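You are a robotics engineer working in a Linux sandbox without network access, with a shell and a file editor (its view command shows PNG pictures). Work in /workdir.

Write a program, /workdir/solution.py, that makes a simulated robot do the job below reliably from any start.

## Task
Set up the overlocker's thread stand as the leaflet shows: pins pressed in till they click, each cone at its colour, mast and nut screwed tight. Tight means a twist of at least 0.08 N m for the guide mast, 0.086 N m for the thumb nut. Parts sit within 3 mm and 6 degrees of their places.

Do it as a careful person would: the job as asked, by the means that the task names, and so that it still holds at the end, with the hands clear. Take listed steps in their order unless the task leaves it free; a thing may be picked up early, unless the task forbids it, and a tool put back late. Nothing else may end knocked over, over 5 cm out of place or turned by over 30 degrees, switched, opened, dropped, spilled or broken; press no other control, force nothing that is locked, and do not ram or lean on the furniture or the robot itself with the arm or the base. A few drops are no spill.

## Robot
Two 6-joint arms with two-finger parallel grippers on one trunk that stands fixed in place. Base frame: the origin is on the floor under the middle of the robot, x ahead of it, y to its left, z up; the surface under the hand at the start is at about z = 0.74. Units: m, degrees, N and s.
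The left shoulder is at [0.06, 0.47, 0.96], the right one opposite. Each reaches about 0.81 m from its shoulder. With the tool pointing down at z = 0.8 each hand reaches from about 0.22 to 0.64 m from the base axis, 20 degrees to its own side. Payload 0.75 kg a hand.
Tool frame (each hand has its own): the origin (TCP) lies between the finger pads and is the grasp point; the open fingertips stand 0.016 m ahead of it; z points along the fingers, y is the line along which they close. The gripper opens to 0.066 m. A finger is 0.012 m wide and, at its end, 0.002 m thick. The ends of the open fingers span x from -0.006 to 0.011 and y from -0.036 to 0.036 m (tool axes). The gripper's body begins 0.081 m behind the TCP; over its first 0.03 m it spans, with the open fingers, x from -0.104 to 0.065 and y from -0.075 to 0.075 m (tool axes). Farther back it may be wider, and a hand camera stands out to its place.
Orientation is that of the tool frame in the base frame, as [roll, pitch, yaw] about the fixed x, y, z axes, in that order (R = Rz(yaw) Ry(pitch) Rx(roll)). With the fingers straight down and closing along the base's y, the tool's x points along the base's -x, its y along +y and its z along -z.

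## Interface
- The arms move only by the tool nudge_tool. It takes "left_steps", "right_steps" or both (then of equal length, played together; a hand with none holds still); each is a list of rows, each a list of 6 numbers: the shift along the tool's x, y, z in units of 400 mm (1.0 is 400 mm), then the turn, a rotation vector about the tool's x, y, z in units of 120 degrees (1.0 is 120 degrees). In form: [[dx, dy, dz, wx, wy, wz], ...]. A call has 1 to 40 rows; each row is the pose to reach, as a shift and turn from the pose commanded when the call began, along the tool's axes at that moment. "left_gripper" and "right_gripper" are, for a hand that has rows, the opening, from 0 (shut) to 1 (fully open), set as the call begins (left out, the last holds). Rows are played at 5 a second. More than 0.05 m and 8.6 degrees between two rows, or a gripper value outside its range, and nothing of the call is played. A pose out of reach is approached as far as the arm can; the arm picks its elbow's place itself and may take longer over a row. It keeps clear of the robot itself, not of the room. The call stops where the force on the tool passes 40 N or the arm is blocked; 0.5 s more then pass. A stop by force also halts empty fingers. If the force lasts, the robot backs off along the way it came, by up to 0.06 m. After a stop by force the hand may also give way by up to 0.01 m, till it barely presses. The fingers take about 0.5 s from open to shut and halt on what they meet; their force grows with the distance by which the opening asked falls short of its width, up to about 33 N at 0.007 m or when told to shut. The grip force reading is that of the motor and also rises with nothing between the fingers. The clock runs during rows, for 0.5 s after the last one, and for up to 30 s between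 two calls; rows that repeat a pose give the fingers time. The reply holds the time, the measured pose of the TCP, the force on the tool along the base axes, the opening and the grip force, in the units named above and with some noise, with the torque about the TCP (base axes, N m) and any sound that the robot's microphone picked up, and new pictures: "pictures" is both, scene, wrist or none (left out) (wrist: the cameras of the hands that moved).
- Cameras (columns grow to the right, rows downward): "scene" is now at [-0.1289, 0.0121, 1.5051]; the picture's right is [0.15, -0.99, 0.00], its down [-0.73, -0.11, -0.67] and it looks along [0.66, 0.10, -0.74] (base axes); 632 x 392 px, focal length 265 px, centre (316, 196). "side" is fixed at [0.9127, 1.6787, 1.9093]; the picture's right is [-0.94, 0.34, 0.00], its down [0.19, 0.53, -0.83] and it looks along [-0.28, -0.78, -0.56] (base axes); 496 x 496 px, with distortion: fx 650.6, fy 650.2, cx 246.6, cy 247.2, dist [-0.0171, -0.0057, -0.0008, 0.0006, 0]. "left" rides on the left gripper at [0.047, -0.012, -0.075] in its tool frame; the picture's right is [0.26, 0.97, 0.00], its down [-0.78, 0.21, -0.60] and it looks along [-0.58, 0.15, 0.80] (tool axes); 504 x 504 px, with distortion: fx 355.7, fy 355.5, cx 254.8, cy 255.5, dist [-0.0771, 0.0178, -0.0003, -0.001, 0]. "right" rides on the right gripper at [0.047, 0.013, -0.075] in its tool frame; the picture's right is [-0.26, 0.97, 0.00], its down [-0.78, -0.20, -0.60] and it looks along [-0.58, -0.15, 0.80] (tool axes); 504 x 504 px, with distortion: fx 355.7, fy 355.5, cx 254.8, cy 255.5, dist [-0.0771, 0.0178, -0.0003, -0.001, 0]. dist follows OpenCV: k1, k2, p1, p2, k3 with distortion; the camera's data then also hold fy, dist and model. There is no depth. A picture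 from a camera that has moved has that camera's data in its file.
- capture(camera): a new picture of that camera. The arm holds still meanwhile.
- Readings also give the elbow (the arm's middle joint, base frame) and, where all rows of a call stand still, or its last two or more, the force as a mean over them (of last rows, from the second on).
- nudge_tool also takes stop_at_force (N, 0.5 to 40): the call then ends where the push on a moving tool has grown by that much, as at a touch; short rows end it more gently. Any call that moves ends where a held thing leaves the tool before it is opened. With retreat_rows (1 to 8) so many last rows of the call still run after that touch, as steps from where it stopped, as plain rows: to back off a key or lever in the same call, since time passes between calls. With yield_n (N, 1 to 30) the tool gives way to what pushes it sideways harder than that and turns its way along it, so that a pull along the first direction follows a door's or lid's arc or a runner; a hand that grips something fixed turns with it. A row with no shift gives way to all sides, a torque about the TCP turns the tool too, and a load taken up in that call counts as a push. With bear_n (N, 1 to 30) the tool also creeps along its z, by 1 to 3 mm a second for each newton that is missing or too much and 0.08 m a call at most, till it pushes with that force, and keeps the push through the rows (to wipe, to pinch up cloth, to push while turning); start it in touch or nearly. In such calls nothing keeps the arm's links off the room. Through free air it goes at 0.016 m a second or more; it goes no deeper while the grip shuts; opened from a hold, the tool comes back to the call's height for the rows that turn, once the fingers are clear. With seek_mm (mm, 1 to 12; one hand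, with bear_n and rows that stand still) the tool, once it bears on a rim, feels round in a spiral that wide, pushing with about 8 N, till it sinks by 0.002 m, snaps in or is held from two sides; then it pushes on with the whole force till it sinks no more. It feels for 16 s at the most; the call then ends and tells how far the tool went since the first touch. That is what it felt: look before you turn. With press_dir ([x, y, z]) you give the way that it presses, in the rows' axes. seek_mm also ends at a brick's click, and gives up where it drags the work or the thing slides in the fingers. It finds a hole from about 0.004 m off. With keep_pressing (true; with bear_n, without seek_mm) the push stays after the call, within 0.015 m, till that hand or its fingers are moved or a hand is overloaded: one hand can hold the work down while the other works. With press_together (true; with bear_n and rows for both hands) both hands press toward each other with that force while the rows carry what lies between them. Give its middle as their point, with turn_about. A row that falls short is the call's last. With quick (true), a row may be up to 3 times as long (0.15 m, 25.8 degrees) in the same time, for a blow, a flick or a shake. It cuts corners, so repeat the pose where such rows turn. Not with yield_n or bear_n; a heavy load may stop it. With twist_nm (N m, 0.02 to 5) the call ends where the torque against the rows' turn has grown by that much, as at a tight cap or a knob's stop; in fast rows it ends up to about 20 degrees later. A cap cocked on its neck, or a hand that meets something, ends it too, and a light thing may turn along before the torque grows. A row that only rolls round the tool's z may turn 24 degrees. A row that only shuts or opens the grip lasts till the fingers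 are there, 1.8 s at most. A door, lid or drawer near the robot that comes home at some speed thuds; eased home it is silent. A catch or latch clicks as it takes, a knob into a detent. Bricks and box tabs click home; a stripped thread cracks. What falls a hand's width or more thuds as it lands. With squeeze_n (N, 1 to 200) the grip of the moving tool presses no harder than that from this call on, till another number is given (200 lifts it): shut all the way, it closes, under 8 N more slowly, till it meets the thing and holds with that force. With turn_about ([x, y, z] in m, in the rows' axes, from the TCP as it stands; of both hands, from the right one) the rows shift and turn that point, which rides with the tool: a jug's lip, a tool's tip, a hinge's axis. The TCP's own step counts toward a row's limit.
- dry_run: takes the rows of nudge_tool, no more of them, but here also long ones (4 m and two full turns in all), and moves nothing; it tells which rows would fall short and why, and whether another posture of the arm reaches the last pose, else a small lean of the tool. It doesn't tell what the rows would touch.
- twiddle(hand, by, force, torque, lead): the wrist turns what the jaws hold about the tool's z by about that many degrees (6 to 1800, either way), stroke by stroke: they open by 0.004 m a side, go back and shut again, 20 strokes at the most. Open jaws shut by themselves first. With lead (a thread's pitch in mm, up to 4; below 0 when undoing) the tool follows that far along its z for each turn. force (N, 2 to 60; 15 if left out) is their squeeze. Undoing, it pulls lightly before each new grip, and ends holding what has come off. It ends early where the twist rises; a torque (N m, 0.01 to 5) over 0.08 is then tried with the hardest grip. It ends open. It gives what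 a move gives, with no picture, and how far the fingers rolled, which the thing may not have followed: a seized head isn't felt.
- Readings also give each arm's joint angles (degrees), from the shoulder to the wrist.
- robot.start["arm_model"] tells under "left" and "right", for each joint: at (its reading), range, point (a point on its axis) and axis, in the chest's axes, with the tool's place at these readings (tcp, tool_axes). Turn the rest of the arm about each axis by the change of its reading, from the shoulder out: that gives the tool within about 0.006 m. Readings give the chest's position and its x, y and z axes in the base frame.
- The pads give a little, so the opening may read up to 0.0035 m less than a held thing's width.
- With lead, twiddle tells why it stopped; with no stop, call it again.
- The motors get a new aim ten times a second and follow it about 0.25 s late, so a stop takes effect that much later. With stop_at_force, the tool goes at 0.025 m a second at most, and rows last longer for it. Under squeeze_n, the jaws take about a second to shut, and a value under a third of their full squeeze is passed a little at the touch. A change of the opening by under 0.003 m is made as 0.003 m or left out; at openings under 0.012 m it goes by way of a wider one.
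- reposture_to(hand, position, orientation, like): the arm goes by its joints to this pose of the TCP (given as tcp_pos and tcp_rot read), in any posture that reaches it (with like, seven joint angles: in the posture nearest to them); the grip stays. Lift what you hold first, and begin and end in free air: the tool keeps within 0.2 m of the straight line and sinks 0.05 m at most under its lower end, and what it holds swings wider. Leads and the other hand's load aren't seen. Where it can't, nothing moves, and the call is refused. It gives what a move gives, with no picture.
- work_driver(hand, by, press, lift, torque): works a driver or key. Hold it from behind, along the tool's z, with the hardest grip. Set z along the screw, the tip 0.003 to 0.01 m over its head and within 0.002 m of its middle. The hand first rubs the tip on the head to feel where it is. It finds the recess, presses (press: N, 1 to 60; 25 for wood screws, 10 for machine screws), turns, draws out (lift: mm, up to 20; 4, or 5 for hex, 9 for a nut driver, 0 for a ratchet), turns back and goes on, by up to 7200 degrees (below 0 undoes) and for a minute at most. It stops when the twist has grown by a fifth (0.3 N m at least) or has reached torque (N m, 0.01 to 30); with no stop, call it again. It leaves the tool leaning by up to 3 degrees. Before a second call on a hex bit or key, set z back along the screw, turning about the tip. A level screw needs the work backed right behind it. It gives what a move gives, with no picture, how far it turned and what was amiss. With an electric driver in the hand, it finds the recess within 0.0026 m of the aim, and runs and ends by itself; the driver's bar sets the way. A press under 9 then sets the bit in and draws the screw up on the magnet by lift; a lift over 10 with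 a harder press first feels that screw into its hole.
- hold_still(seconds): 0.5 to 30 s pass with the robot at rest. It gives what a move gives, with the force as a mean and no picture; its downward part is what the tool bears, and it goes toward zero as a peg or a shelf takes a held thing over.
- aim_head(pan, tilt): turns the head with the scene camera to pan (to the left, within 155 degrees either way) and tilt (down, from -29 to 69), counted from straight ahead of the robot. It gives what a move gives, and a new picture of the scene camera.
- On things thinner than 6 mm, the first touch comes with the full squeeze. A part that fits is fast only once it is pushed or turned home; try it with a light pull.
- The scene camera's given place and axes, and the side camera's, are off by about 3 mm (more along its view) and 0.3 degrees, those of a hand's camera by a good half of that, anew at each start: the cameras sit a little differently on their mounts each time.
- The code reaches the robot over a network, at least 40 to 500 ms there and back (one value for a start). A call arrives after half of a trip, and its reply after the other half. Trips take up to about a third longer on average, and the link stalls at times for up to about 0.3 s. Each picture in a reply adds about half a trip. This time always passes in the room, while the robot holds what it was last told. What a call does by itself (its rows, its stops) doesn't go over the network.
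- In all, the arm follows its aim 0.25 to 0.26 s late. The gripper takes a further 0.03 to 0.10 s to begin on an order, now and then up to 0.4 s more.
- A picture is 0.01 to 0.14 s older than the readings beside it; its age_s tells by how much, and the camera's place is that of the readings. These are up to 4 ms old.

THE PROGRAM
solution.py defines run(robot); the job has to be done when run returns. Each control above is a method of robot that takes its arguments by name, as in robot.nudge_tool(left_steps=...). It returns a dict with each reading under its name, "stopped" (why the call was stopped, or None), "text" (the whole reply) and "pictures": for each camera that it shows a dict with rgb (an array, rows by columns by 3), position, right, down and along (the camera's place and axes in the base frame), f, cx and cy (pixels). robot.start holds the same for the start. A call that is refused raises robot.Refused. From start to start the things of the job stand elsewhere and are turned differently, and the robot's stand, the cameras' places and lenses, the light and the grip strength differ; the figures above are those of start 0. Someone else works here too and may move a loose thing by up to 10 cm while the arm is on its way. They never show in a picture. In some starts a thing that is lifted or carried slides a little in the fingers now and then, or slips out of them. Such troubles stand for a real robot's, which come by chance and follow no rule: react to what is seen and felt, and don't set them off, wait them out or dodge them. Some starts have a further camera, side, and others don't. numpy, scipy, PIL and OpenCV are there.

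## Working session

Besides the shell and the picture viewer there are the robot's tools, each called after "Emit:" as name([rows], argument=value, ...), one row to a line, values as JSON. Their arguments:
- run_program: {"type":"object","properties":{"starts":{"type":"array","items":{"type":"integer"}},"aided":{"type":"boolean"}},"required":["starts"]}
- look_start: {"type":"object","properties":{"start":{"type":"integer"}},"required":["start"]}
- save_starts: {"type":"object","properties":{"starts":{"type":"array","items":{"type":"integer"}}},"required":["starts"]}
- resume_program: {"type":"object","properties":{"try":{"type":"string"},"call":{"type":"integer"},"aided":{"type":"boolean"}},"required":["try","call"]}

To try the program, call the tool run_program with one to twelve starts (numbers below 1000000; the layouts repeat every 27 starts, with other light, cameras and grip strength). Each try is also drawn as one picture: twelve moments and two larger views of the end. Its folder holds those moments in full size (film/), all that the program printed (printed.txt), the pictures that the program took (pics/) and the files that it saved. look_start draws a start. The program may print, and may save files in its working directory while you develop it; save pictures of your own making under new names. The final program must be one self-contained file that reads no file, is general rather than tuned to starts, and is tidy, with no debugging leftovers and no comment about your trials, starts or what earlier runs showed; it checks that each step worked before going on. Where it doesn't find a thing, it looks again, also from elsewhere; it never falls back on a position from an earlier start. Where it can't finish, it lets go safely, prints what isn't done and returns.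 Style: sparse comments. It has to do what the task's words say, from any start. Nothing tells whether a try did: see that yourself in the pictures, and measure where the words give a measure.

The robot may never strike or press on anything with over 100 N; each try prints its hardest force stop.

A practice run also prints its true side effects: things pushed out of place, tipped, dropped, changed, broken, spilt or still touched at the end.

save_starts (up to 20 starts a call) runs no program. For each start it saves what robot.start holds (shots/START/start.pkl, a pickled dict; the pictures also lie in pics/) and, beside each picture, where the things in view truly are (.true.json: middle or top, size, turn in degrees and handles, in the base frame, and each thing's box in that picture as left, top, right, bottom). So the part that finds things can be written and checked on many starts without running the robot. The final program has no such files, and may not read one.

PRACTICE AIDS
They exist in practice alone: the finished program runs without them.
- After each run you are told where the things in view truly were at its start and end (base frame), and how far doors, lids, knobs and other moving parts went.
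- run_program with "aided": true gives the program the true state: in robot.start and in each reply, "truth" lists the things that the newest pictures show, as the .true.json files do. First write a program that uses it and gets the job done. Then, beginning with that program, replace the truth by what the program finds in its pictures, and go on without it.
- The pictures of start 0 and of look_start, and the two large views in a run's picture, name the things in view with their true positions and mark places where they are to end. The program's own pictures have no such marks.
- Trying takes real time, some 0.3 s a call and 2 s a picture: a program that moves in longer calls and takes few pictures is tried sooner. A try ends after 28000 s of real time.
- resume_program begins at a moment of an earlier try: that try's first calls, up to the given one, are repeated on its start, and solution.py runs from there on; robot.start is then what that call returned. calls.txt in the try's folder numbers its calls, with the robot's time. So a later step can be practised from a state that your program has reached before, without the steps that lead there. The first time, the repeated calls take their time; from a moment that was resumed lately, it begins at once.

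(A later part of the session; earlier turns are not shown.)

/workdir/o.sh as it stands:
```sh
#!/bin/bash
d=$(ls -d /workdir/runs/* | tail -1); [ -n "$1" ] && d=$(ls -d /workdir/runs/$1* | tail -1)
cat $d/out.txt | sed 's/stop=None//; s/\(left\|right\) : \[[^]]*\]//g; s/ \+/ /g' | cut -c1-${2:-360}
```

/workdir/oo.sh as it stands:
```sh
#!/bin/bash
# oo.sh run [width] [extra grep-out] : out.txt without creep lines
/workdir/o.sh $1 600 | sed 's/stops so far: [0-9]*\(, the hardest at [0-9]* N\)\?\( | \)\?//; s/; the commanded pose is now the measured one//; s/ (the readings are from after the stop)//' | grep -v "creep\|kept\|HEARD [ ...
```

View /workdir/v/b.png

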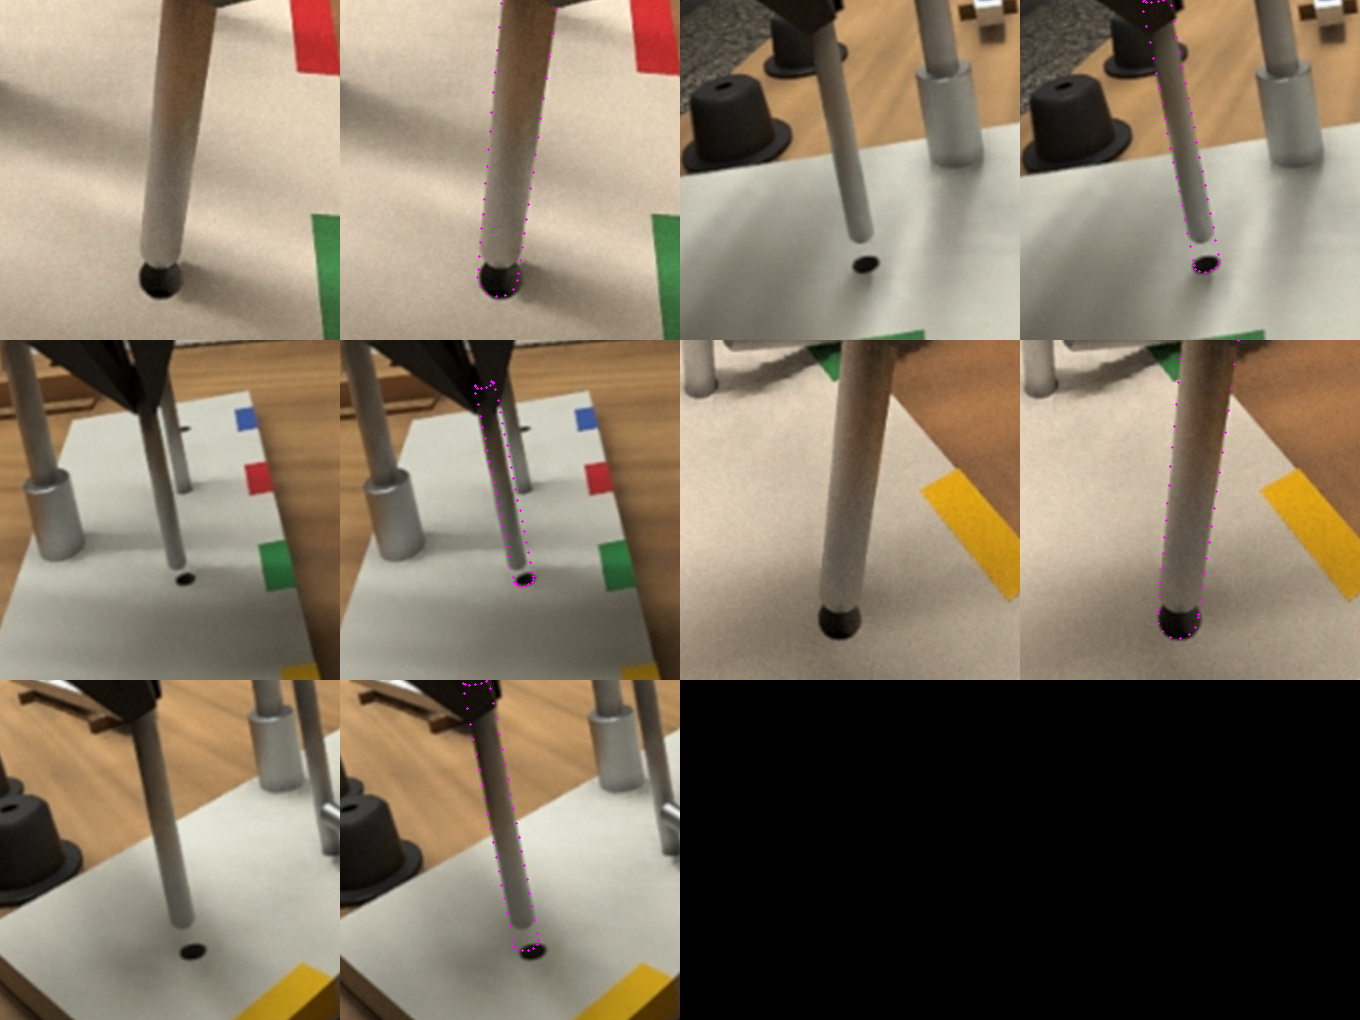

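```bash
cd /workdir && ./oo.sh 047_start30 170 "anchor\|stroke\|haul" | sed -n '/STEP put mast 1/,/STEP put pin 1/p' | head -120
```

```text
STEP put mast 1 of 1 in its place
fetch mast 0 [1.0] 333.0
pick mast left tilt 35 (118, (0.62), ([-0.07, 0.06, -0.11]), 'T:-0.2,1.4,z0.4,tilt0/0.2') None
 gripped 0.0121 32.9 [ 0.08 -1.14 0.94]
 held 116 0.64 [ 1.39 -1.42 0.04] [-0.34 -0.37 0. ] T:-0.7,0.2,z0.8,tilt1/0.7
 held 158 0.71 [ 0.2 -0.41 2.01] [-0.08 -0.16 -0. ] T:-0.1,0.5,z-1.6,tilt0/0.1
 try [ 3.45 -5.42 1.32] [ 5.2 -5.9 8.1]
 held 96 0.67 [-6.58 9.49 -2.49] [ 2.61 1.53 -0.02] T:2.1,-2.1,z1.5,tilt2/2.4
 held 134 0.63 [ 1.68 -3.35 0.53] [ 0.01 0.13 -0. ] T:0.7,1.2,z1.1,tilt0/0.4
 try [ 0.39 -1.06 3.11] [ 6.9 -9.3 -1. ]
 held 99 0.58 [1.22 0.47 1.63] [-0.01 -0.01 0. ] T:-0.5,0.5,z-0.4,tilt1/1.0
 held 151 0.69 [-2.48 1.59 -1.24] [ 0.04 0.45 -0. ] T:1.0,-0.6,z0.0,tilt0/0.5
 try [ 4.07 -5.43 -0.62] [-0.1 1.3 4.8]
 held 92 0.67 [-1.77 3.21 0.09] [0.65 0.07 0.01] T:2.4,-2.5,z1.2,tilt0/0.1
 held 168 0.76 [ 2.11 -1.6 -0.19] [ 0.49 0.52 -0. ] T:-1.0,0.0,z0.8,tilt0/0.5
 try [-0.74 -0.1 -0.74] [ 3.3 -4.9 0. ]
 held 133 0.72 [-0.81 -1.14 1.48] [-0.38 0.03 -0. ] T:-0.3,0.4,z0.1,tilt1/0.8
 held 161 0.72 [ 0.25 1.06 -0.42] [ 0.25 -0.24 0. ] T:0.6,-0.1,z-0.5,tilt0/0.4
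 try [ 1.26 -0.22 -2.09] [ 0.8 -3.7 2.9]
 held 87 0.62 [ 0.29 -0.31 -0.41] [ 0.24 0.07 -0. ] T:-0.2,0.2,z0.5,tilt2/0.4
 held 152 0.67 [ 0.43 -2.52 2.13] [-0.92 -0.65 -0. ] T:0.2,1.6,z-1.9,tilt1/0.9
 try [ 2.23 -3.25 2.19] [ 7.3 -11.2 8.3]
 held 141 0.77 [ 0.31 0.66 -2.45] [ 0.13 0.36 -0.01] T:-0.4,0.3,z0.4,tilt2/1.8
 held 154 0.68 [-1.34 1.56 -0.53] [0.11 0.21 0. ] T:0.4,-0.4,z0.5,tilt0/0.3
 try [ 2.1 -3.97 -0.9 ] [ 3.1 -3.6 7.3]
 held 85 0.62 [-1.01 1.98 0.8 ] [1.17 0.8 0. ] T:-0.0,0.3,z0.3,tilt0/0.7
 held 157 0.69 [ 1.41 -1.27 0.67] [-0.62 -0.39 -0. ] T:-0.9,-0.2,z-0.4,tilt1/0.4
 try [ 1.2 -3.09 0.72] [ 0.4 -0.4 6.2]
TROUBLE put mast 1 of 1 in its place : the mast won't go into its place @ mount/thread 301
RECOVER
 base found 943 0.97 [-0.26 -0.1 0.05]
 sits mast 241 0.4 [0.01 0.21 4.57] [ 2.05 -1.16 -0. ] T:-1.2,0.1,z43.5,tilt2/2.4
 sits pin 47 0.25 [-0.01 0.6 11.03] [ 2.43 -1.57 0. ] T:280.8,317.6,z-9.0,tilt0/2.9
 sits pin 37 0.18 [ 0.24 0.58 10.99] [-1.71 -2.57 0. ] T:227.1,267.1,z-8.9,tilt0/3.1
 sits pin 34 0.16 [ 0.35 0.86 11.05] [2.54 2.58 0. ] T:168.7,222.8,z-9.0,tilt0/3.6
 sits pin 39 0.2 [ 0.51 1.01 11.16] [ 2.39 0.92 -0. ] T:115.5,175.2,z-9.1,tilt0/2.6
stock [('mast', [381.0, -47.0, 807.0], 3), ('pin', [620.0, 164.0, 746.0], 4), ('pin', [175.0, 255.0, 740.0], 12), ('pin', [602.0, 220.0, 768.0], 16), ('pin', [249.0, 124.
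 sits mast 165 0.32 [-1.44 -0.21 2.68] [ 1.81 -0.49 0.01] T:-1.1,0.0,z47.4,tilt2/1.9
stock [('mast', [381.0, -48.0, 809.0], 3), ('pin', [617.0, 160.0, 746.0], 2), ('pin', [607.0, 279.0, 746.0], 3), ('pin', [611.0, 240.0, 746.0], 1), ('pin', [614.0, 200.0,
CHECKPOINT rec323 323 624.9
STEP put mast 1 of 1 in its place
 held 122 0.69 [-1. 2.26 0.31] [0.94 0.11 0. ] T:-0.6,0.7,z-0.5,tilt1/1.1
 held 145 0.66 [-0.13 -1.82 4.04] [-0.17 -0.04 -0. ] T:-0.3,1.9,z-4.7,tilt0/0.1
 try [ 1.72 -3.38 4.84] [ 9. -9.5 9.1]
 held 98 0.7 [-1.41 6.95 -6.21] [0.88 0.04 0. ] T:1.6,-3.4,z1.9,tilt1/0.6
 held 160 0.73 [ 1.24 -3.13 2.17] [0.09 0.07 0. ] T:-0.2,-0.0,z-1.2,tilt0/0.4
 try [-0.04 -0.17 -2.28] [ 3.6 -3.5 3.1]
 held 121 0.67 [ 0.29 -0.99 -0.33] [-0.3 -0.12 -0. ] T:-0.4,0.1,z-0.4,tilt1/0.6
 held 162 0.73 [-0.15 -0.9 2.01] [-0.22 0.02 0. ] T:-0.6,1.1,z-2.3,tilt0/0.2
 try [ 0.59 -4.1 2.57] [ 0.3 -2.1 7.7]
 held 92 0.66 [-1.87 5.23 -2.83] [ 0.47 0.22 -0.01] T:0.6,-2.5,z0.5,tilt2/1.1
 held 158 0.69 [0.68 1.13 0.35] [1.83 0.31 0. ] T:-0.4,0.1,z0.1,tilt2/2.4
 try [-0.18 -3.15 -0.02] [0.2 0.9 5.6]
 held 123 0.66 [-2.21 3.62 0.41] [1.63 0.63 0.01] T:0.3,0.4,z0.8,tilt3/3.5
 held 174 0.76 [ 1.42 -0.22 -2.06] [ 0.31 -0.4 0. ] T:-0.7,1.8,z2.0,tilt0/0.5
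 try [ 0.23 -0.2 1.47] [ 5.9 -7.8 -0.1]
 held 92 0.68 [-0.93 3.04 1.31] [-0.89 -0.27 -0.01] T:1.7,-3.5,z0.5,tilt1/2.0
 held 157 0.69 [ 0.74 -2.11 0.32] [ 0.76 0.17 -0. ] T:-0.1,0.3,z0.5,tilt1/0.7
 try [ 0.54 -1.17 -0.25] [0.7 1. 5.4]
 held 126 0.68 [-0.37 0.93 0.19] [ 0.36 0.22 -0. ] T:0.3,0.2,z-0.1,tilt0/0.2
 held 162 0.7 [ 0.93 -2.13 3.3 ] [-0.23 -0.3 0. ] T:-0.7,1.5,z-3.2,tilt0/0.1
 try [ 2.4 -3. 3.13] [ 7.8 -6.8 9.8]
 held 97 0.69 [-1.52 6.84 -3.3 ] [ 0.49 -0.03 -0. ] T:0.9,-3.5,z0.6,tilt0/0.7
 held 172 0.75 [ 0.55 -1.22 -0.25] [ 1.15 0.51 -0.01] T:-0.5,0.4,z0.7,tilt1/1.3
 try [ 1.1 -2.02 -1.13] [ 2.1 -1.2 7.3]
TROUBLE put mast 1 of 1 in its place : the mast won't go into its place @ mount/thread 465
RECOVER
 base found 956 0.98 [0.11 0.23 0.01]
 sits mast 222 0.37 [-0.03 -0.22 2.89] [ 2.74 0.82 -0. ] T:-0.0,-1.1,z46.2,tilt1/2.9
stock [('mast', [383.0, -47.0, 807.0], 1), ('pin', [615.0, 203.0, 746.0], 7), ('pin', [619.0, 163.0, 746.0], 3), ('pin', [603.0, 269.0, 768.0], 17), ('pin', [476.0, 232.0
 sits mast 200 0.33 [ 0.14 -0.66 2.93] [ 2.54 0.76 -0. ] T:-0.1,-1.1,z48.2,tilt1/2.7
stock [('mast', [383.0, -48.0, 808.0], 1), ('pin', [613.0, 198.0, 746.0], 3), ('pin', [608.0, 280.0, 746.0], 0), ('pin', [609.0, 240.0, 746.0], 2), ('pin', [618.0, 162.0,
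CHECKPOINT rec486 486 897.6
STEP put mast 1 of 1 in its place
 held 91 0.65 [-1.02 1.47 0.07] [ 0.43 0.26 -0. ] T:-0.4,-0.3,z0.5,tilt1/0.6
 held 133 0.71 [ 0.71 -0.63 1.39] [ 0.01 -0.02 -0. ] T:-0.4,0.5,z-1.2,tilt0/0.5
 try [ 0.78 -0.4 -3.43] [-0.3 -3.1 3. ]
 held 89 0.56 [ 1.87 -0.77 -0.66] [-0.47 -0.73 0.01] T:-1.2,0.4,z-0.8,tilt0/0.7
 in [ 1.97 -0.69 -9.22] [ 0.4 -4.4 3.2]
 sits mast 120 0.6 [0.27 0.43 3.74] [ 0.01 -0.33 0. ] T:-0.1,-0.1,z0.3,tilt0/0.3
 left mast T:-0.4,0.3,z4.0,tilt0/0.0
CHECKPOINT mast1 509 935.3
STEP screw the mast tight
 HEARD 556 stopped in row 25 (right hand): the torque grew by the amount asked
 T:-0.4,0.3,z-0.0,tilt0/0.0 [('uide', -68.0, 10), ('mast', -73.0, 0), (' nut', -126.0, 0)]
 HEARD 561 stopped in row 3 (right hand): the torque grew by the amount asked
 T:-0.4,0.3,z-0.0,tilt0/0.0 [('uide', -68.0, 10), ('mast', -75.0, 0), (' nut', -126.0, 0)]
CHECKPOINT mastT 565 1073.6
STEP put pin 1 of 4 in its place
```

```bash
cd /workdir && sed -n '/STEP put mast 1/,/TROUBLE put mast/p' runs/047_start30/out.txt | grep -v "kept\|HEARD" | cut -c1-150 | sed 's/np.float64//g' | head -135 | tail -125
```

```text
    anchor right 157 0.97 [ 0.61 -0.29  0.53]
  held 116 0.64 [ 1.39 -1.42  0.04] [-0.34 -0.37  0.  ] T:-0.7,0.2,z0.8,tilt1/0.7
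    anchor left 135 0.97 [-0.18  0.11  0.28]
    anchor right 155 0.96 [ 0.57 -0.37  0.29]
    anchor right 55 0.98 [0.17 0.33 0.65]
  held 158 0.71 [ 0.2  -0.41  2.01] [-0.08 -0.16 -0.  ] T:-0.1,0.5,z-1.6,tilt0/0.1
      creep [ 0.52 -1.81 -9.63] -9.6
      creep [ 1.32 -3.14 -4.41] -7.6
      creep [ 1.07 -2.37 -1.39] -2.4
      creep [-0.05 -1.07 -1.4 ] -0.4
      creep [-0.51 -0.18 -1.62] 1.6
      creep [-1.39  1.15 -1.47] 3.6
      creep [-2.62  2.69 -1.55] 5.6
      creep [-3.45  5.42 -1.32] 7.6
  try [ 3.45 -5.42  1.32] [ 5.2 -5.9  8.1]
    anchor left 119 0.96 [-0.04  0.35  0.1 ]
    anchor right 54 0.96 [0.33 0.44 0.86]
  held 96 0.67 [-6.58  9.49 -2.49] [ 2.61  1.53 -0.02] T:2.1,-2.1,z1.5,tilt2/2.4
    anchor left 105 0.95 [-0.28  0.17  0.38]
    anchor right 54 0.96 [0.21 0.38 0.74]
    anchor right 174 0.98 [0.13 0.31 0.52]
  held 134 0.63 [ 1.68 -3.35  0.53] [ 0.01  0.13 -0.  ] T:0.7,1.2,z1.1,tilt0/0.4
      creep [ -1.68   3.55 -12.91] -12.9
      creep [ -2.31   3.08 -12.57] -10.9
      creep [-0.32  0.26 -8.19] -10.6
      creep [-0.28 -0.04 -7.39] -6.2
      creep [-0.68  0.67 -7.38] -5.4
      creep [-0.58  0.67 -6.7 ] -5.4
      creep [-0.48  0.04 -5.78] -4.7
      creep [-0.35 -0.54 -4.51] -3.8
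      creep [-0.29 -0.42 -3.86] -2.5
      creep [-0.18  0.12 -3.42] -1.9
      creep [-0.39  1.06 -3.11] -1.4
  try [ 0.39 -1.06  3.11] [ 6.9 -9.3 -1. ]
    anchor left 90 0.96 [-0.33  0.27  0.07]
    anchor right 170 0.98 [-0.04  0.18  0.64]
  held 99 0.58 [1.22 0.47 1.63] [-0.01 -0.01  0.  ] T:-0.5,0.5,z-0.4,tilt1/1.0
    anchor left 128 0.98 [-0.45  0.15  0.28]
    anchor right 173 0.99 [0.11 0.07 0.57]
    anchor right 56 1.0 [0.43 0.37 0.76]
  held 151 0.69 [-2.48  1.59 -1.24] [ 0.04  0.45 -0.  ] T:1.0,-0.6,z0.0,tilt0/0.5
      creep [ 2.5  -1.03 -7.96] -8.0
      creep [ 2.85 -1.39 -6.11] -6.0
      creep [ 1.82 -2.23 -3.56] -4.1
      creep [-0.02 -0.95 -1.4 ] -1.6
      creep [-1.15 -0.09  0.34] 0.4
      creep [-2.04  1.83 -0.19] 2.4
      creep [-2.61  2.94  0.4 ] 4.4
      creep [-3.33  4.12  0.49] 6.4
      creep [-4.07  5.43  0.62] 8.4
  try [ 4.07 -5.43 -0.62] [-0.1  1.3  4.8]
    anchor left 66 0.96 [-0.26  0.2   0.22]
    anchor right 55 0.98 [0.25 0.42 0.83]
  held 92 0.67 [-1.77  3.21  0.09] [0.65 0.07 0.01] T:2.4,-2.5,z1.2,tilt0/0.1
    anchor left 89 0.98 [-0.18  0.22  0.26]
    anchor right 55 0.98 [0.19 0.43 0.85]
    anchor right 181 0.99 [0.09 0.19 0.45]
  held 168 0.76 [ 2.11 -1.6  -0.19] [ 0.49  0.52 -0.  ] T:-1.0,0.0,z0.8,tilt0/0.5
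      creep [ -0.78   3.37 -13.2 ] -13.2
      creep [ -0.3    2.93 -11.26] -11.2
      creep [ 1.13  1.3  -8.34] -9.3
      creep [ 0.01  1.88 -8.73] -6.3
      creep [-0.14 -0.02 -6.11] -6.7
      creep [-0.5  -0.73 -4.79] -4.1
      creep [-1.11 -0.11 -4.86] -2.8
      creep [-1.94  0.44 -5.17] -2.9
      creep [-1.48 -0.24 -3.18] -3.2
      creep [ 0.15 -0.99 -0.7 ] -1.2
      creep [-0.35  0.16 -1.15] 0.8
      creep [ 0.24 -0.66  0.71] 2.8
      creep [0.74 0.1  0.74] 4.8
  try [-0.74 -0.1  -0.74] [ 3.3 -4.9  0. ]
    anchor left 86 0.97 [-0.05  0.3   0.25]
    anchor right 184 1.0 [ 0.33 -0.19  0.57]
  held 133 0.72 [-0.81 -1.14  1.48] [-0.38  0.03 -0.  ] T:-0.3,0.4,z0.1,tilt1/0.8
    anchor left 98 0.96 [-0.19  0.45  0.31]
    anchor right 184 1.0 [0.31 0.17 0.75]
    anchor right 53 0.98 [0.22 0.38 0.77]
  held 161 0.72 [ 0.25  1.06 -0.42] [ 0.25 -0.24  0.  ] T:0.6,-0.1,z-0.5,tilt0/0.4
      creep [ -2.85   1.85 -10.51] -10.5
      creep [-2.92  2.2  -9.9 ] -8.5
      creep [ 0.48  0.03 -4.66] -7.9
      creep [ 0.04  0.87 -4.37] -2.7
      creep [ 0.5   0.47 -2.71] -2.4
      creep [ 0.35  0.82 -1.75] -0.4
      creep [ 0.5   0.91 -1.06] 1.6
      creep [-0.58 -0.44  0.59] 3.6
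      creep [-1.09 -0.2   1.12] 5.6
      creep [-1.26  0.22  2.09] 7.6
  try [ 1.26 -0.22 -2.09] [ 0.8 -3.7  2.9]
    anchor left 91 0.95 [-0.09  0.24  0.11]
    anchor right 52 0.96 [0.35 0.5  1.01]
  held 87 0.62 [ 0.29 -0.31 -0.41] [ 0.24  0.07 -0.  ] T:-0.2,0.2,z0.5,tilt2/0.4
    anchor left 105 0.95 [-0.19  0.41  0.28]
    anchor right 53 0.98 [0.32 0.53 1.06]
    anchor right 181 0.99 [0.31 0.14 0.48]
  held 152 0.67 [ 0.43 -2.52  2.13] [-0.92 -0.65 -0.  ] T:0.2,1.6,z-1.9,tilt1/0.9
      creep [ 0.2  -1.43 -8.96] -9.0
      creep [-0.   -1.43 -8.61] -7.0
      creep [-0.39 -1.08 -5.56] -6.6
      creep [ 0.12 -0.16 -4.2 ] -3.6
      creep [-0.15  0.66 -2.33] -2.2
      creep [-0.95  1.59 -2.22] -0.2
      creep [-2.29  3.17 -2.17] 1.8
      creep [-3.14  4.6  -2.29] 3.8
      creep [-2.23  3.25 -2.19] 5.8
  try [ 2.23 -3.25  2.19] [  7.3 -11.2   8.3]
    anchor left 86 0.96 [-0.44  0.34  0.26]
    anchor right 181 1.0 [0.2  0.02 0.36]
  held 141 0.77 [ 0.31  0.66 -2.45] [ 0.13  0.36 -0.01] T:-0.4,0.3,z0.4,tilt2/1.8
    anchor left 122 0.98 [-0.4   0.42  0.15]
    anchor right 181 0.99 [ 0.05 -0.16  0.46]
    anchor right 54 0.98 [0.11 0.43 0.84]
  held 154 0.68 [-1.34  1.56 -0.53] [0.11 0.21 0.  ] T:0.4,-0.4,z0.5,tilt0/0.3
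      creep [ 0.06 -0.71 -8.52] -8.5
      creep [ 0.25 -0.75 -7.07] -6.5
      creep [ 0.24 -0.85 -5.77] -5.1
      creep [-0.29 -0.14 -3.03] -3.8
      creep [-1.01  0.44 -2.6 ] -1.0
      creep [-1.3   2.17 -3.22] 1.0
      creep [-0.61  1.55 -0.43] -1.2
      creep [-0.54  1.45  0.05] 0.8
      creep [-0.96  2.24  0.88] 2.8
      creep [-1.38  2.58  0.92] 4.8
      creep [-2.1   3.97  0.9 ] 6.8
```

```bash
cd /workdir && grep -l "seek_mm\|bear_n" tools/*.py bak/*/* 2>/dev/null | head; for r in 042 047; do for d in runs/${r}_start*; do echo -n "$(basename $d): "; awk '/^STEP put|^fetch/{if($1=="STEP"){k=$3; printf " %s:", substr(k,1,1)} } /^  try/{printf "x"}' $d/out.txt; echo; done; done
```

```text
tools/e10.py
042_start1:  m:x p:x p:x p:xx p:x h:x h:xx h:x h:x c:x c:x c:x c:x g: g: g:x n:x
042_start10:  m:xx p:xx p:x p:xx p:xxxxx h:x h:x h:x h:x c:xx c:x c:x c:x g:x n:x
042_start11: 
042_start12:  m:x p:x p:x p:x p:x h:x h:x h:x h:x c: c:x c:x c:x c:x g:x n:x
042_start14:  m:x p:xx p:x p:xxxxxxxx p:x p: p:xxxxx h:xx h:x h:x h:xxxx c:x c:x c:x c:x g: g:x n:x
042_start16:  m:xxxxxxx m: m: m:
042_start2: 
042_start4:  m:x p:x p:xxxxxxxx p:x p: p:x p:x h:x h:x h:x h:x c:x c:x c:x c:x g:x n:xx
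042_start5:  m:xxxx p:x p:x p:x p:xx h: h:x h:x h:x h:x c:x c:x c:x c:x g: g:x n: n:x
042_start6:  m:x p:x p:x p: p:xxx p:x h: h:x h: h: h:x h:x h:x c:x c:x c:x c:x g:x n:x
042_start7:  m:x p:x p:xx p:xxxxxxx p:x p: p:xx h:x h:x h:x h:x c:x c:x c:x c:x g:x n:xxxx
042_start8: 
047_start27:  m:xx p:x p:x p:x p:xx h:x h:x h:x h: h:x c:x c:x c:x c:x g:x n:x
047_start29:  m:xx p:xxxxxx p:xx p:x p:x p:xxx p:x p: p: p: p: p:xxxxx
047_start30:  m:xxxxxxxx m:xxxxxxxx m:x p:x p:x p:xx p: p:x p:x p: p:xxxxxxx p: p: p:x h:x
047_start35:  m:xxx p:x p:x p:x p:x h:x h:xx h:x h:x c:x c:x c:x c: c:x g:x n:x
047_start36:  m:xx p:x p:xxxxxx p:x p:x p:x h:x h:x h:x h:x c:x c:x c:x c:x g: g:x n:x
047_start38:  m:x p:xxxx p:x p:x p:xxxxxxxx h:x h:x h:x h:x c:xx c:x c: c:x c:x g:xx n:x
047_start40:  m:x p:x p:x p:xxxxxxxx p:xx
047_start42:  m:x p:x p:x p:xxxxxxx p:x h:xx h:x h:x h:xx c:x c:x c:x c:x g:x n:xxx
047_start44:  m:xxxx p:xxx p:x p:xxx p:x h:x h:x h:x h: h: h: h: h:
```

```bash
cd /workdir && cat tools/e10.py | head -50; ls runs | head -30 | tr '\n' ' '; grep -h "seek\|spiral\|sank\|felt" runs/0[01]*/out.txt runs/0[01]*/printed.txt 2>/dev/null | cut -c1-400 | head
```

```text
def main(robot):
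    x = X(robot, '013_start0/ck.pkl'); H, base = x.H, x.base; L, R = H.arms
    def st(tag): x.st(tag, L); say('    ', tt(robot, 'right', 'guide mast'))
    H.take(robot.nudge_tool(left_steps=roll_rows(-150))); st('back')
    H.take(robot.nudge_tool(left_steps=[[0] * 6] * 15, bear_n=3)); st('bear')
    for k in range(4):
        H.take(robot.nudge_tool(left_steps=roll_rows(75, 10), bear_n=3)); st('roll')
    for k in range(2):
        H.take(robot.twiddle(hand='left', by=360, force=15, lead=1.0, torque=0.06)); st('twiddle')
003_start3 004_start0 005_start0 006_start0 006_start12 006_start7 007_start0 008_start0 009_start0 010_start0 011_start0 012_start0 013_start0 014_start0 015_start0 016_start0 017_start0 018_start0 018_start12 018_start7 019_start0 020_start0 021_start0 022_start0 022_start1 022_start10 022_start11 022_start13 022_start15 022_start19 
```

```bash
cd /workdir && for s in 38 42; do echo == $s; sed -n '/STEP put pin/,/STEP put holder 1/p' runs/047_start$s/out.txt | grep -v "kept\|HEARD\|anchor\|press" | cut -c1-110 | sed 's/np.float64//g' | awk '/STEP/{n++} {a[n]=a[n] "\n" $0; if($1=="try")c[n]++} END{m=0; for(i in c) if(c[i]>c[m]) m=i; print a[m]}' | head -75; done
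```

```text
== 38

STEP put pin 4 of 4 in its place
fetch pin 2 [0.9] 774.2
pick pin left tilt 25 (64, (0.88), array([0.34, 0.08, 0.49]), 'T:0.2,-1.3,z-0.9,tilt0/0.2') None
      creep [ 2.28 -2.61 -8.77] -9.4
      creep [ 1.73 -1.67 -6.61] -7.4
      creep [ 1.39 -1.47 -5.23] -5.0
      creep [ 0.88 -1.31 -3.18] -3.6
      creep [ 0.16 -0.76 -1.3 ] -1.5
      creep [-0.86  0.48 -0.34] 0.2
  gripped 0.0067 24.8 [ 1.14 -0.97 -0.03]
  held 69 0.95 [ 0.25  0.45 -0.29] [0.18 0.21 0.01] T:0.4,-0.0,z0.5,tilt1/1.1
  held 68 0.93 [-0.19  0.32  0.18] [-0.01  0.02 -0.  ] T:0.1,-0.1,z-0.4,tilt1/0.8
      creep [ -5.48   1.3  -13.44] -13.4
      creep [-1.05 -0.7  -9.06] -11.4
      creep [-0.93  0.6  -8.83] -7.1
      creep [-0.33  0.75 -7.71] -6.8
      creep [ 0.11  0.55 -6.4 ] -5.7
      creep [ 0.51  0.83 -4.54] -4.4
      creep [ 0.09  0.75 -3.81] -2.5
      creep [ 0.03  0.76 -3.49] -1.8
      creep [ 0.35 -0.01 -1.15] -1.5
      creep [-0.27  0.91 -1.16] 0.5
      creep [-0.4   0.74  0.24] 2.5
      creep [-0.79  0.73  0.76] 4.5
      creep [-1.1   0.81  0.88] 6.5
  try [ 1.1  -0.81 -0.88] [  5.1 -10.4   1.6]
  held 68 0.94 [-0.45  0.14 -0.29] [0.34 0.26 0.  ] T:-0.0,-0.1,z0.4,tilt1/1.0
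  held 73 0.63 [ 0.5  -1.76  2.67] [-0.23 -0.25 -0.01] T:-0.0,1.0,z-2.9,tilt0/0.3
      creep [-2.24  1.38 -9.94] -9.9
      creep [-1.02  0.5  -7.18] -7.9
      creep [-0.37  0.64 -5.53] -5.2
      creep [ 0.64 -0.52 -3.07] -3.5
      creep [ 0.39  0.04 -2.69] -1.1
      creep [ 0.2   0.71 -2.3 ] 0.9
      creep [-0.28  0.85 -0.43] 2.9
      creep [-0.24  1.09  0.69] 4.9
      creep [-0.57  1.19  1.48] 6.9
  try [ 0.57 -1.19 -1.48] [ 0.2 -1.3  5.1]
  held 68 0.84 [-0.25  0.76 -2.19] [-1.23  1.21 -0.02] T:-0.4,-0.6,z0.1,tilt1/1.7
  held 101 0.86 [-0.08  0.93 -0.01] [ 1.06 -1.24 -0.01] T:0.4,-0.7,z-0.3,tilt2/1.7
      creep [  0.59  -0.6  -11.35] -11.3
      creep [  0.61  -0.62 -11.2 ] -9.3
      creep [ 0.8  -1.22 -8.53] -9.2
      creep [ 0.86 -1.22 -5.96] -6.5
      creep [ 0.75 -0.95 -3.86] -4.0
      creep [ 0.3  -0.14 -1.43] -1.9
      creep [-0.19  0.35 -0.71] 0.1
      creep [-0.75  1.77 -0.48] 2.1
      creep [-1.39  2.04 -0.34] 4.1
      creep [-2.62  3.17 -0.14] 6.1
      creep [-2.97  3.27 -0.02] 8.1
  try [ 2.97 -3.27  0.02] [-4.2  8.4  7.5]
  held 67 0.92 [-0.85 -0.85 -0.44] [-0.12  0.85  0.01] T:0.3,0.5,z0.9,tilt1/1.1
  held 97 0.83 [-0.45 -0.18 -2.35] [ 0.22  0.06 -0.  ] T:0.1,0.5,z2.3,tilt0/0.2
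      creep [ 0.79  0.81 -8.68] -8.7
      creep [ 0.43  1.62 -8.92] -6.7
      creep [ 0.7   0.99 -6.63] -6.9
      creep [ 0.25  0.01 -5.08] -4.6
      creep [ 0.03  0.69 -4.46] -3.1
      creep [ 0.19  0.37 -3.11] -2.5
      creep [-0.42  1.15 -2.77] -1.1
      creep [-0.18  0.25 -0.71] 0.9
      creep [-0.19  0.04 -0.11] 2.9
      creep [-0.36  0.   -0.05] 4.9
  try [ 0.36 -0.    0.05] [ 3.2 -6.4  0.4]
  held 68 0.85 [0.57 0.1  2.42] [-1.52  1.32 -0.03] T:-1.3,-1.2,z0.6,tilt1/2.6
  held 96 0.83 [-0.32  0.47  0.35] [ 1.19 -1.45 -0.  ] T:0.4,-0.0,z0.2,tilt2/1.9
      creep [ -2.     0.17 -10.85] -10.9
      creep [ -1.87   0.41 -10.7 ] -8.9
      creep [-1.06  0.04 -8.92] -8.7
      creep [-0.29 -0.22 -6.39] -6.9
      creep [-0.29 -0.02 -6.01] -4.4
      creep [ 0.21  1.01 -5.07] -4.0
      creep [ 0.3   0.79 -3.44] -3.1
== 42

STEP put pin 3 of 4 in its place
fetch pin 3 [0.8] 507.8
pick pin left tilt 25 (64, (0.86), array([-0.99,  0.32,  0.88]), 'T:1.3,-0.1,z-0.9,tilt0/0.2') None
      creep [ 4.15  0.92 -6.86] -8.0
      creep [ 3.74  0.99 -5.66] -6.0
      creep [ 2.36 -0.27 -4.8 ] -4.8
      creep [ 2.12 -0.43 -2.57] -3.3
      creep [ 1.35  0.42 -0.78] -1.2
      creep [-0.33  0.1  -0.07] 0.4
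  gripped 0.0065 29.9 [ 0.96 -0.28 -0.09]
  held 70 1.0 [ 0.87 -0.07 -1.34] [ 0.05  0.02 -0.  ] T:-0.2,-0.3,z0.5,tilt0/0.4
  held 64 0.9 [-0.51 -0.    0.85] [ 0.07  0.01 -0.  ] T:-0.6,-1.1,z-0.1,tilt0/0.4
      creep [ -1.15   0.21 -10.09] -10.1
      creep [-0.77  0.42 -9.17] -8.1
      creep [-0.82  0.63 -7.84] -7.2
      creep [ 1.04 -0.76 -4.61] -5.8
      creep [ 1.34 -0.92 -2.55] -2.6
      creep [ 1.85 -1.53 -0.24] -0.6
      creep [ 1.59 -1.08 -0.26] 1.4
      creep [ 0.92  0.32 -0.19] 3.4
      creep [ 0.79  0.93 -0.21] 5.4
      creep [ 0.33  2.33 -0.09] 7.4
  try [-0.33 -2.33  0.09] [-4.5  4.5  8.1]
  held 66 0.94 [-0.6   2.45 -0.52] [1.99 0.62 0.01] T:0.3,-0.9,z-0.3,tilt1/1.6
  held 103 0.9 [ 0.81 -1.65  3.38] [-0.26 -0.19  0.  ] T:-1.1,1.1,z-3.7,tilt0/0.2
      creep [  0.46   1.41 -12.73] -12.7
      creep [  0.09   1.62 -12.56] -10.7
      creep [ 0.87  0.5  -9.86] -10.6
      creep [ 0.08 -0.29 -8.27] -7.9
      creep [-0.46  0.26 -7.57] -6.3
      creep [-0.44  0.1  -4.51] -5.6
      creep [-0.6   0.29 -3.11] -2.5
      creep [-1.1   0.45 -3.13] -1.1
      creep [-1.63  1.18 -2.06] -1.1
      creep [-0.73  1.16  0.36] 0.9
      creep [-0.8   1.01  1.13] 2.9
      creep [-0.71  1.11  1.89] 4.9
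      creep [-0.95  1.52  2.3 ] 6.9
  try [ 0.95 -1.52 -2.3 ] [0.  0.9 7.8]
  held 67 0.85 [ 0.54 -2.75 -2.21] [-2.29 -0.76 -0.01] T:-0.7,0.9,z-1.2,tilt3/3.6
  held 99 0.87 [-0.74  1.87 -0.13] [ 0.81  0.43 -0.  ] T:-0.4,-0.8,z-0.8,tilt1/0.8
      creep [  0.72  -2.49 -10.79] -10.8
      creep [ 1.68 -2.39 -8.26] -8.8
      creep [-0.3  -0.4  -6.15] -6.3
      creep [-0.26 -0.23 -4.87] -4.2
      creep [-0.6  -0.31 -3.41] -2.9
      creep [-0.64  0.68 -1.93] -1.4
      creep [-0.97  1.23 -0.99] 0.6
      creep [-2.09  2.29 -1.09] 2.6
      creep [-2.43  4.74 -0.43] 4.6
      creep [-2.66  5.12 -0.34] 6.6
  try [ 2.66 -5.12  0.34] [ 8.4 -6.7  9.7]
  held 68 0.97 [-0.34  2.03 -1.12] [ 1.5   0.37 -0.01] T:-0.6,-0.8,z0.5,tilt1/1.4
  held 73 0.62 [-1.   -0.81  0.38] [0.2  0.13 0.  ] T:-0.1,0.2,z-0.2,tilt0/0.5
      creep [  0.55   0.   -11.22] -11.2
      creep [  0.62  -0.03 -11.66] -9.2
      creep [ -0.28   0.64 -12.1 ] -9.7
      creep [ -1.56   2.09 -12.6 ] -10.1
      creep [ 0.16  1.04 -9.06] -10.6
      creep [ 0.74  0.86 -7.73] -7.1
      creep [ 0.56  0.27 -6.77] -5.7
      creep [-0.13  0.93 -6.99] -4.8
  try [ 0.13 -0.93  6.99] [ 7.6 -7.8 -0.8]
  held 74 0.91 [ 1.07  0.92 -0.02] [ 0.19  0.1  -0.  ] T:0.2,-0.4,z-0.4,tilt1/0.5
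  held 93 0.82 [0.86 0.96 7.82] [-0.26 -0.29  0.  ] T:-1.1,-1.1,z-7.7,tilt1/0.3
      creep [  0.28  -0.92 -12.74] -12.7
      creep [  0.7   -1.17 -11.19] -10.7
      creep [ 0.9  -1.4  -9.15] -9.2
      creep [ 1.18 -1.62 -7.52] -7.2
      creep [-0.01 -0.03 -7.47] -5.5
      creep [-0.44  0.93 -7.47] -5.5
      creep [-0.93  2.33 -7.3 ] -5.5
      creep [-1.66  3.54 -7.34] -5.3
      creep [-2.38  5.51 -7.23] -5.3
```

```bash
cd /workdir && ./oo.sh 047_start40 170 "anchor\|stroke\|haul\|stock\| held " | sed -n '/STEP put pin 3/,$p' | head -110
```

```text
STEP put pin 3 of 4 in its place
fetch pin 1 [0.4] 563.3
pick pin left tilt 25 (61, (0.81), ([-0.41, 0.13, 0.1 ]), 'T:-1.7,0.8,z0.1,tilt0/0.2') None
 gripped 0.0065 29.6 [0.57 0.24 0.74]
 try [ 2.77 -2.17 -0.53] [-5.5 7.1 6.3]
 try [ 2.08 -1.87 11.11] [ 7.9 -9.3 -0.7]
 try [ 2.66 -3. -0.01] [ 1.2 -0.3 6.6]
 try [ 1.23 -2.25 11.29] [ 0.2 -0.5 0.5]
 try [ 2.13 -0.74 -1.08] [ 3.7 -3.9 1.4]
 try [ 1.63 -1.51 -0.3 ] [-2.1 3.9 8.1]
 try [ 0.85 -0.22 1.76] [ 6.2 -8.7 -0.6]
 try [ 1.93 -2.27 -0.63] [-4.1 4.6 5.8]
TROUBLE put pin 3 of 4 in its place : the pin won't go into its place @ mount/thread 405
RECOVER
 base found 789 0.97 [-0.1 0.45 -0.14]
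 sits pin 85 0.6 [ 0.42 0.15 11.06] [ 3.31 1.56 -0.04] T:-0.0,-3.8,z39.0,tilt1/3.7
 sits pin 51 0.24 [-0.07 0.59 10.78] [2.03 1.2 0. ] T:71.6,4.4,z-9.7,tilt0/2.4
 sits pin 85 0.6 [ 0.42 0.15 11.06] [ 3.31 1.56 -0.04] T:1.0,-3.8,z41.0,tilt1/3.7
 sits pin 51 0.24 [-0.07 0.59 10.78] [2.03 1.2 0. ] T:71.6,4.4,z-9.7,tilt0/2.4
 sits pin 85 0.6 [ 0.42 0.15 11.06] [ 3.31 1.56 -0.04] T:1.0,-3.8,z42.0,tilt1/3.7
 sits pin 51 0.24 [-0.07 0.59 10.78] [2.03 1.2 0. ] T:71.6,4.4,z-9.7,tilt0/2.4
CHECKPOINT rec430 430 816.5
STEP press pin 3 home
tamp 5.4 left 30
TROUBLE press pin 3 home : a place is out of reach @ tamp/move/route 430
RECOVER
 base found 749 0.96 [ 0.09 -0.04 0.04]
 sits pin 77 0.51 [-0.03 -0.05 11.3 ] [ 3.73 2.23 -0.03] T:0.9,-3.2,z43.8,tilt1/4.3
 sits pin 43 0.2 [ 0.03 0.23 11.41] [ 1.96 -0.82 0. ] T:73.1,4.7,z-10.4,tilt0/2.1
 sits pin 80 0.45 [ 0.01 -0.21 10.83] [ 4.11 2.18 -0.04] T:0.9,-2.8,z45.3,tilt1/4.6
 sits pin 48 0.23 [-0.01 0.26 9.89] [ 1.82 -1.3 -0.01] T:73.5,4.6,z-8.9,tilt0/2.2
 sits pin 54 0.38 [0.08 0.87 8.37] [-0.68 2.29 -0.01] T:0.8,-7.6,z48.7,tilt1/2.4
 sits pin 48 0.23 [-0.01 0.26 9.89] [ 1.82 -1.3 -0.01] T:73.5,4.6,z-8.9,tilt0/2.2
CHECKPOINT rec454 454 879.7
STEP put pin 3 of 4 in its place
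 try [ 0.45 -1.12 7.88] [ 5.9 -9.7 -1.4]
 try [-1.25 -1.97 -4.07] [ 1.3 -2.4 3.2]
 press 3.0 [-1.58 -1.45 -3.75] [0.78 1.46] [-0.2 -1.9 8.8]
 press 5.5 [-1.21 -1.35 -3.84] [1.88 2.47] [-1.5 -0.7 13.5]
 press 8.0 [-0.48 -1.15 -3.79] [2.73 3.42] [-0.5 -1.4 16.3]
 press 10.5 [ 0.78 -1.27 -4.1 ] [3.07 4.22] [ 4.5 -9.2 20.1]
 press 13.0 [ 0.56 -0.79 -4.8 ] [2.53 5.11] [-1.6 -1.1 21.3]
 sits pin 47 0.51 [ 0.67 0.37 11.13] [ 2.68 2.17 -0.01] T:6.2,1.6,z-0.0,tilt11/3.4
 left pin T:8.6,-0.2,z11.0,tilt11/0.0
CHECKPOINT pin3 487 926.6
STEP press pin 3 home
tamp 5.4 left 30
 sits pin 30 0.36 [ 0.68 -0.31 9.06] [-1.55 2.72 -0.01] T:3.8,-1.1,z2.0,tilt9/3.1
TROUBLE press pin 3 home : the pin is not in its hole @ tamp 492
RECOVER
 base found 779 0.98 [-0.12 -0.06 -0.04]
 sits pin 73 0.46 [ 0.27 -0.4 10.88] [-2.65 2.89 -0.01] T:4.0,-1.9,z0.2,tilt9/3.9
 sits pin 51 0.24 [0.13 0.42 3.27] [ 2.09 -2.09 -0.02] T:74.0,4.6,z-2.2,tilt0/3.0
CHECKPOINT rec521 521 990.8
STEP press pin 3 home
tamp 5.6 left 15
 sits pin 46 0.47 [0.02 0.06 8.81] [ 3.48 2.91 -0.01] T:4.3,2.5,z2.3,tilt9/4.5
 press 3.0 [ 0.47 -0.95 -6.66] [-1.56 2.19] [ 3.1 -3.3 3.9]
 press 5.5 [ -1.47 1.75 -17.95] [-1.89 2.86] [-8.8 11.5 0.2]
 tamped [-1.16 1.08 -7.9 ] False
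TROUBLE press pin 3 home : the pin has not clicked @ tamp 535
RECOVER
 base found 735 0.99 [-0.03 -0.04 0.03]
 sits pin 89 0.47 [ 0.01 0. 10.18] [2.73 2.85 0. ] T:5.3,3.0,z0.9,tilt9/3.9
 sits pin 47 0.22 [-0.18 0.13 12.03] [2.34 1.95 0.01] T:71.1,5.1,z-11.0,tilt0/3.0
CHECKPOINT rec564 564 1074.1
STEP press pin 3 home
tamp 6.0 left 35
 sits pin 25 0.38 [-0.11 -0.11 11.72] [-0.23 2.71 0.01] T:5.6,0.8,z-0.7,tilt9/2.7
TROUBLE press pin 3 home : the pin is not in its hole @ tamp 569
RECOVER
 base found 873 0.99 [ 0.08 0.44 -0.07]
 sits pin 93 0.51 [-0.03 0.3 10.63] [2.65 2.74 0. ] T:5.4,2.6,z0.5,tilt9/3.8
 sits pin 50 0.24 [-0.52 0.27 8.27] [ 2.78 -0.21 -0. ] T:73.2,5.2,z-7.2,tilt0/2.8
CHECKPOINT rec598 598 1145.7
STEP press pin 3 home
tamp 8.4 left 30
 sits pin 38 0.45 [ 0.48 -0.45 7.39] [-2.53 2.8 -0.01] T:4.9,-0.7,z3.7,tilt9/3.8
 press 3.0 [ 1.8 5.81 -12.14] [-2.3 -2. ] [-4. 7.1 1.3]
 press 5.5 [ -2.94 5.78 -24.02] [-3.55 -6.07] [-7.1 10.4 1.4]
 tamped [ -2.05 5.36 -13.95] False
TROUBLE press pin 3 home : the pin has not clicked @ tamp 613
GIVEUP
JUDGE h28,-286,-18/0 h-13,-190,-18/0 h-37,600,-18/0 h-14,313,-18/0 m-1,0,0/0 c-202,401,-22/0 c17,181,-22/0 c-3,436,-22/0 c-73,235,-22/0 p-54,-337,2/0 p-7,0,10/9 p-1,-0,1/
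```

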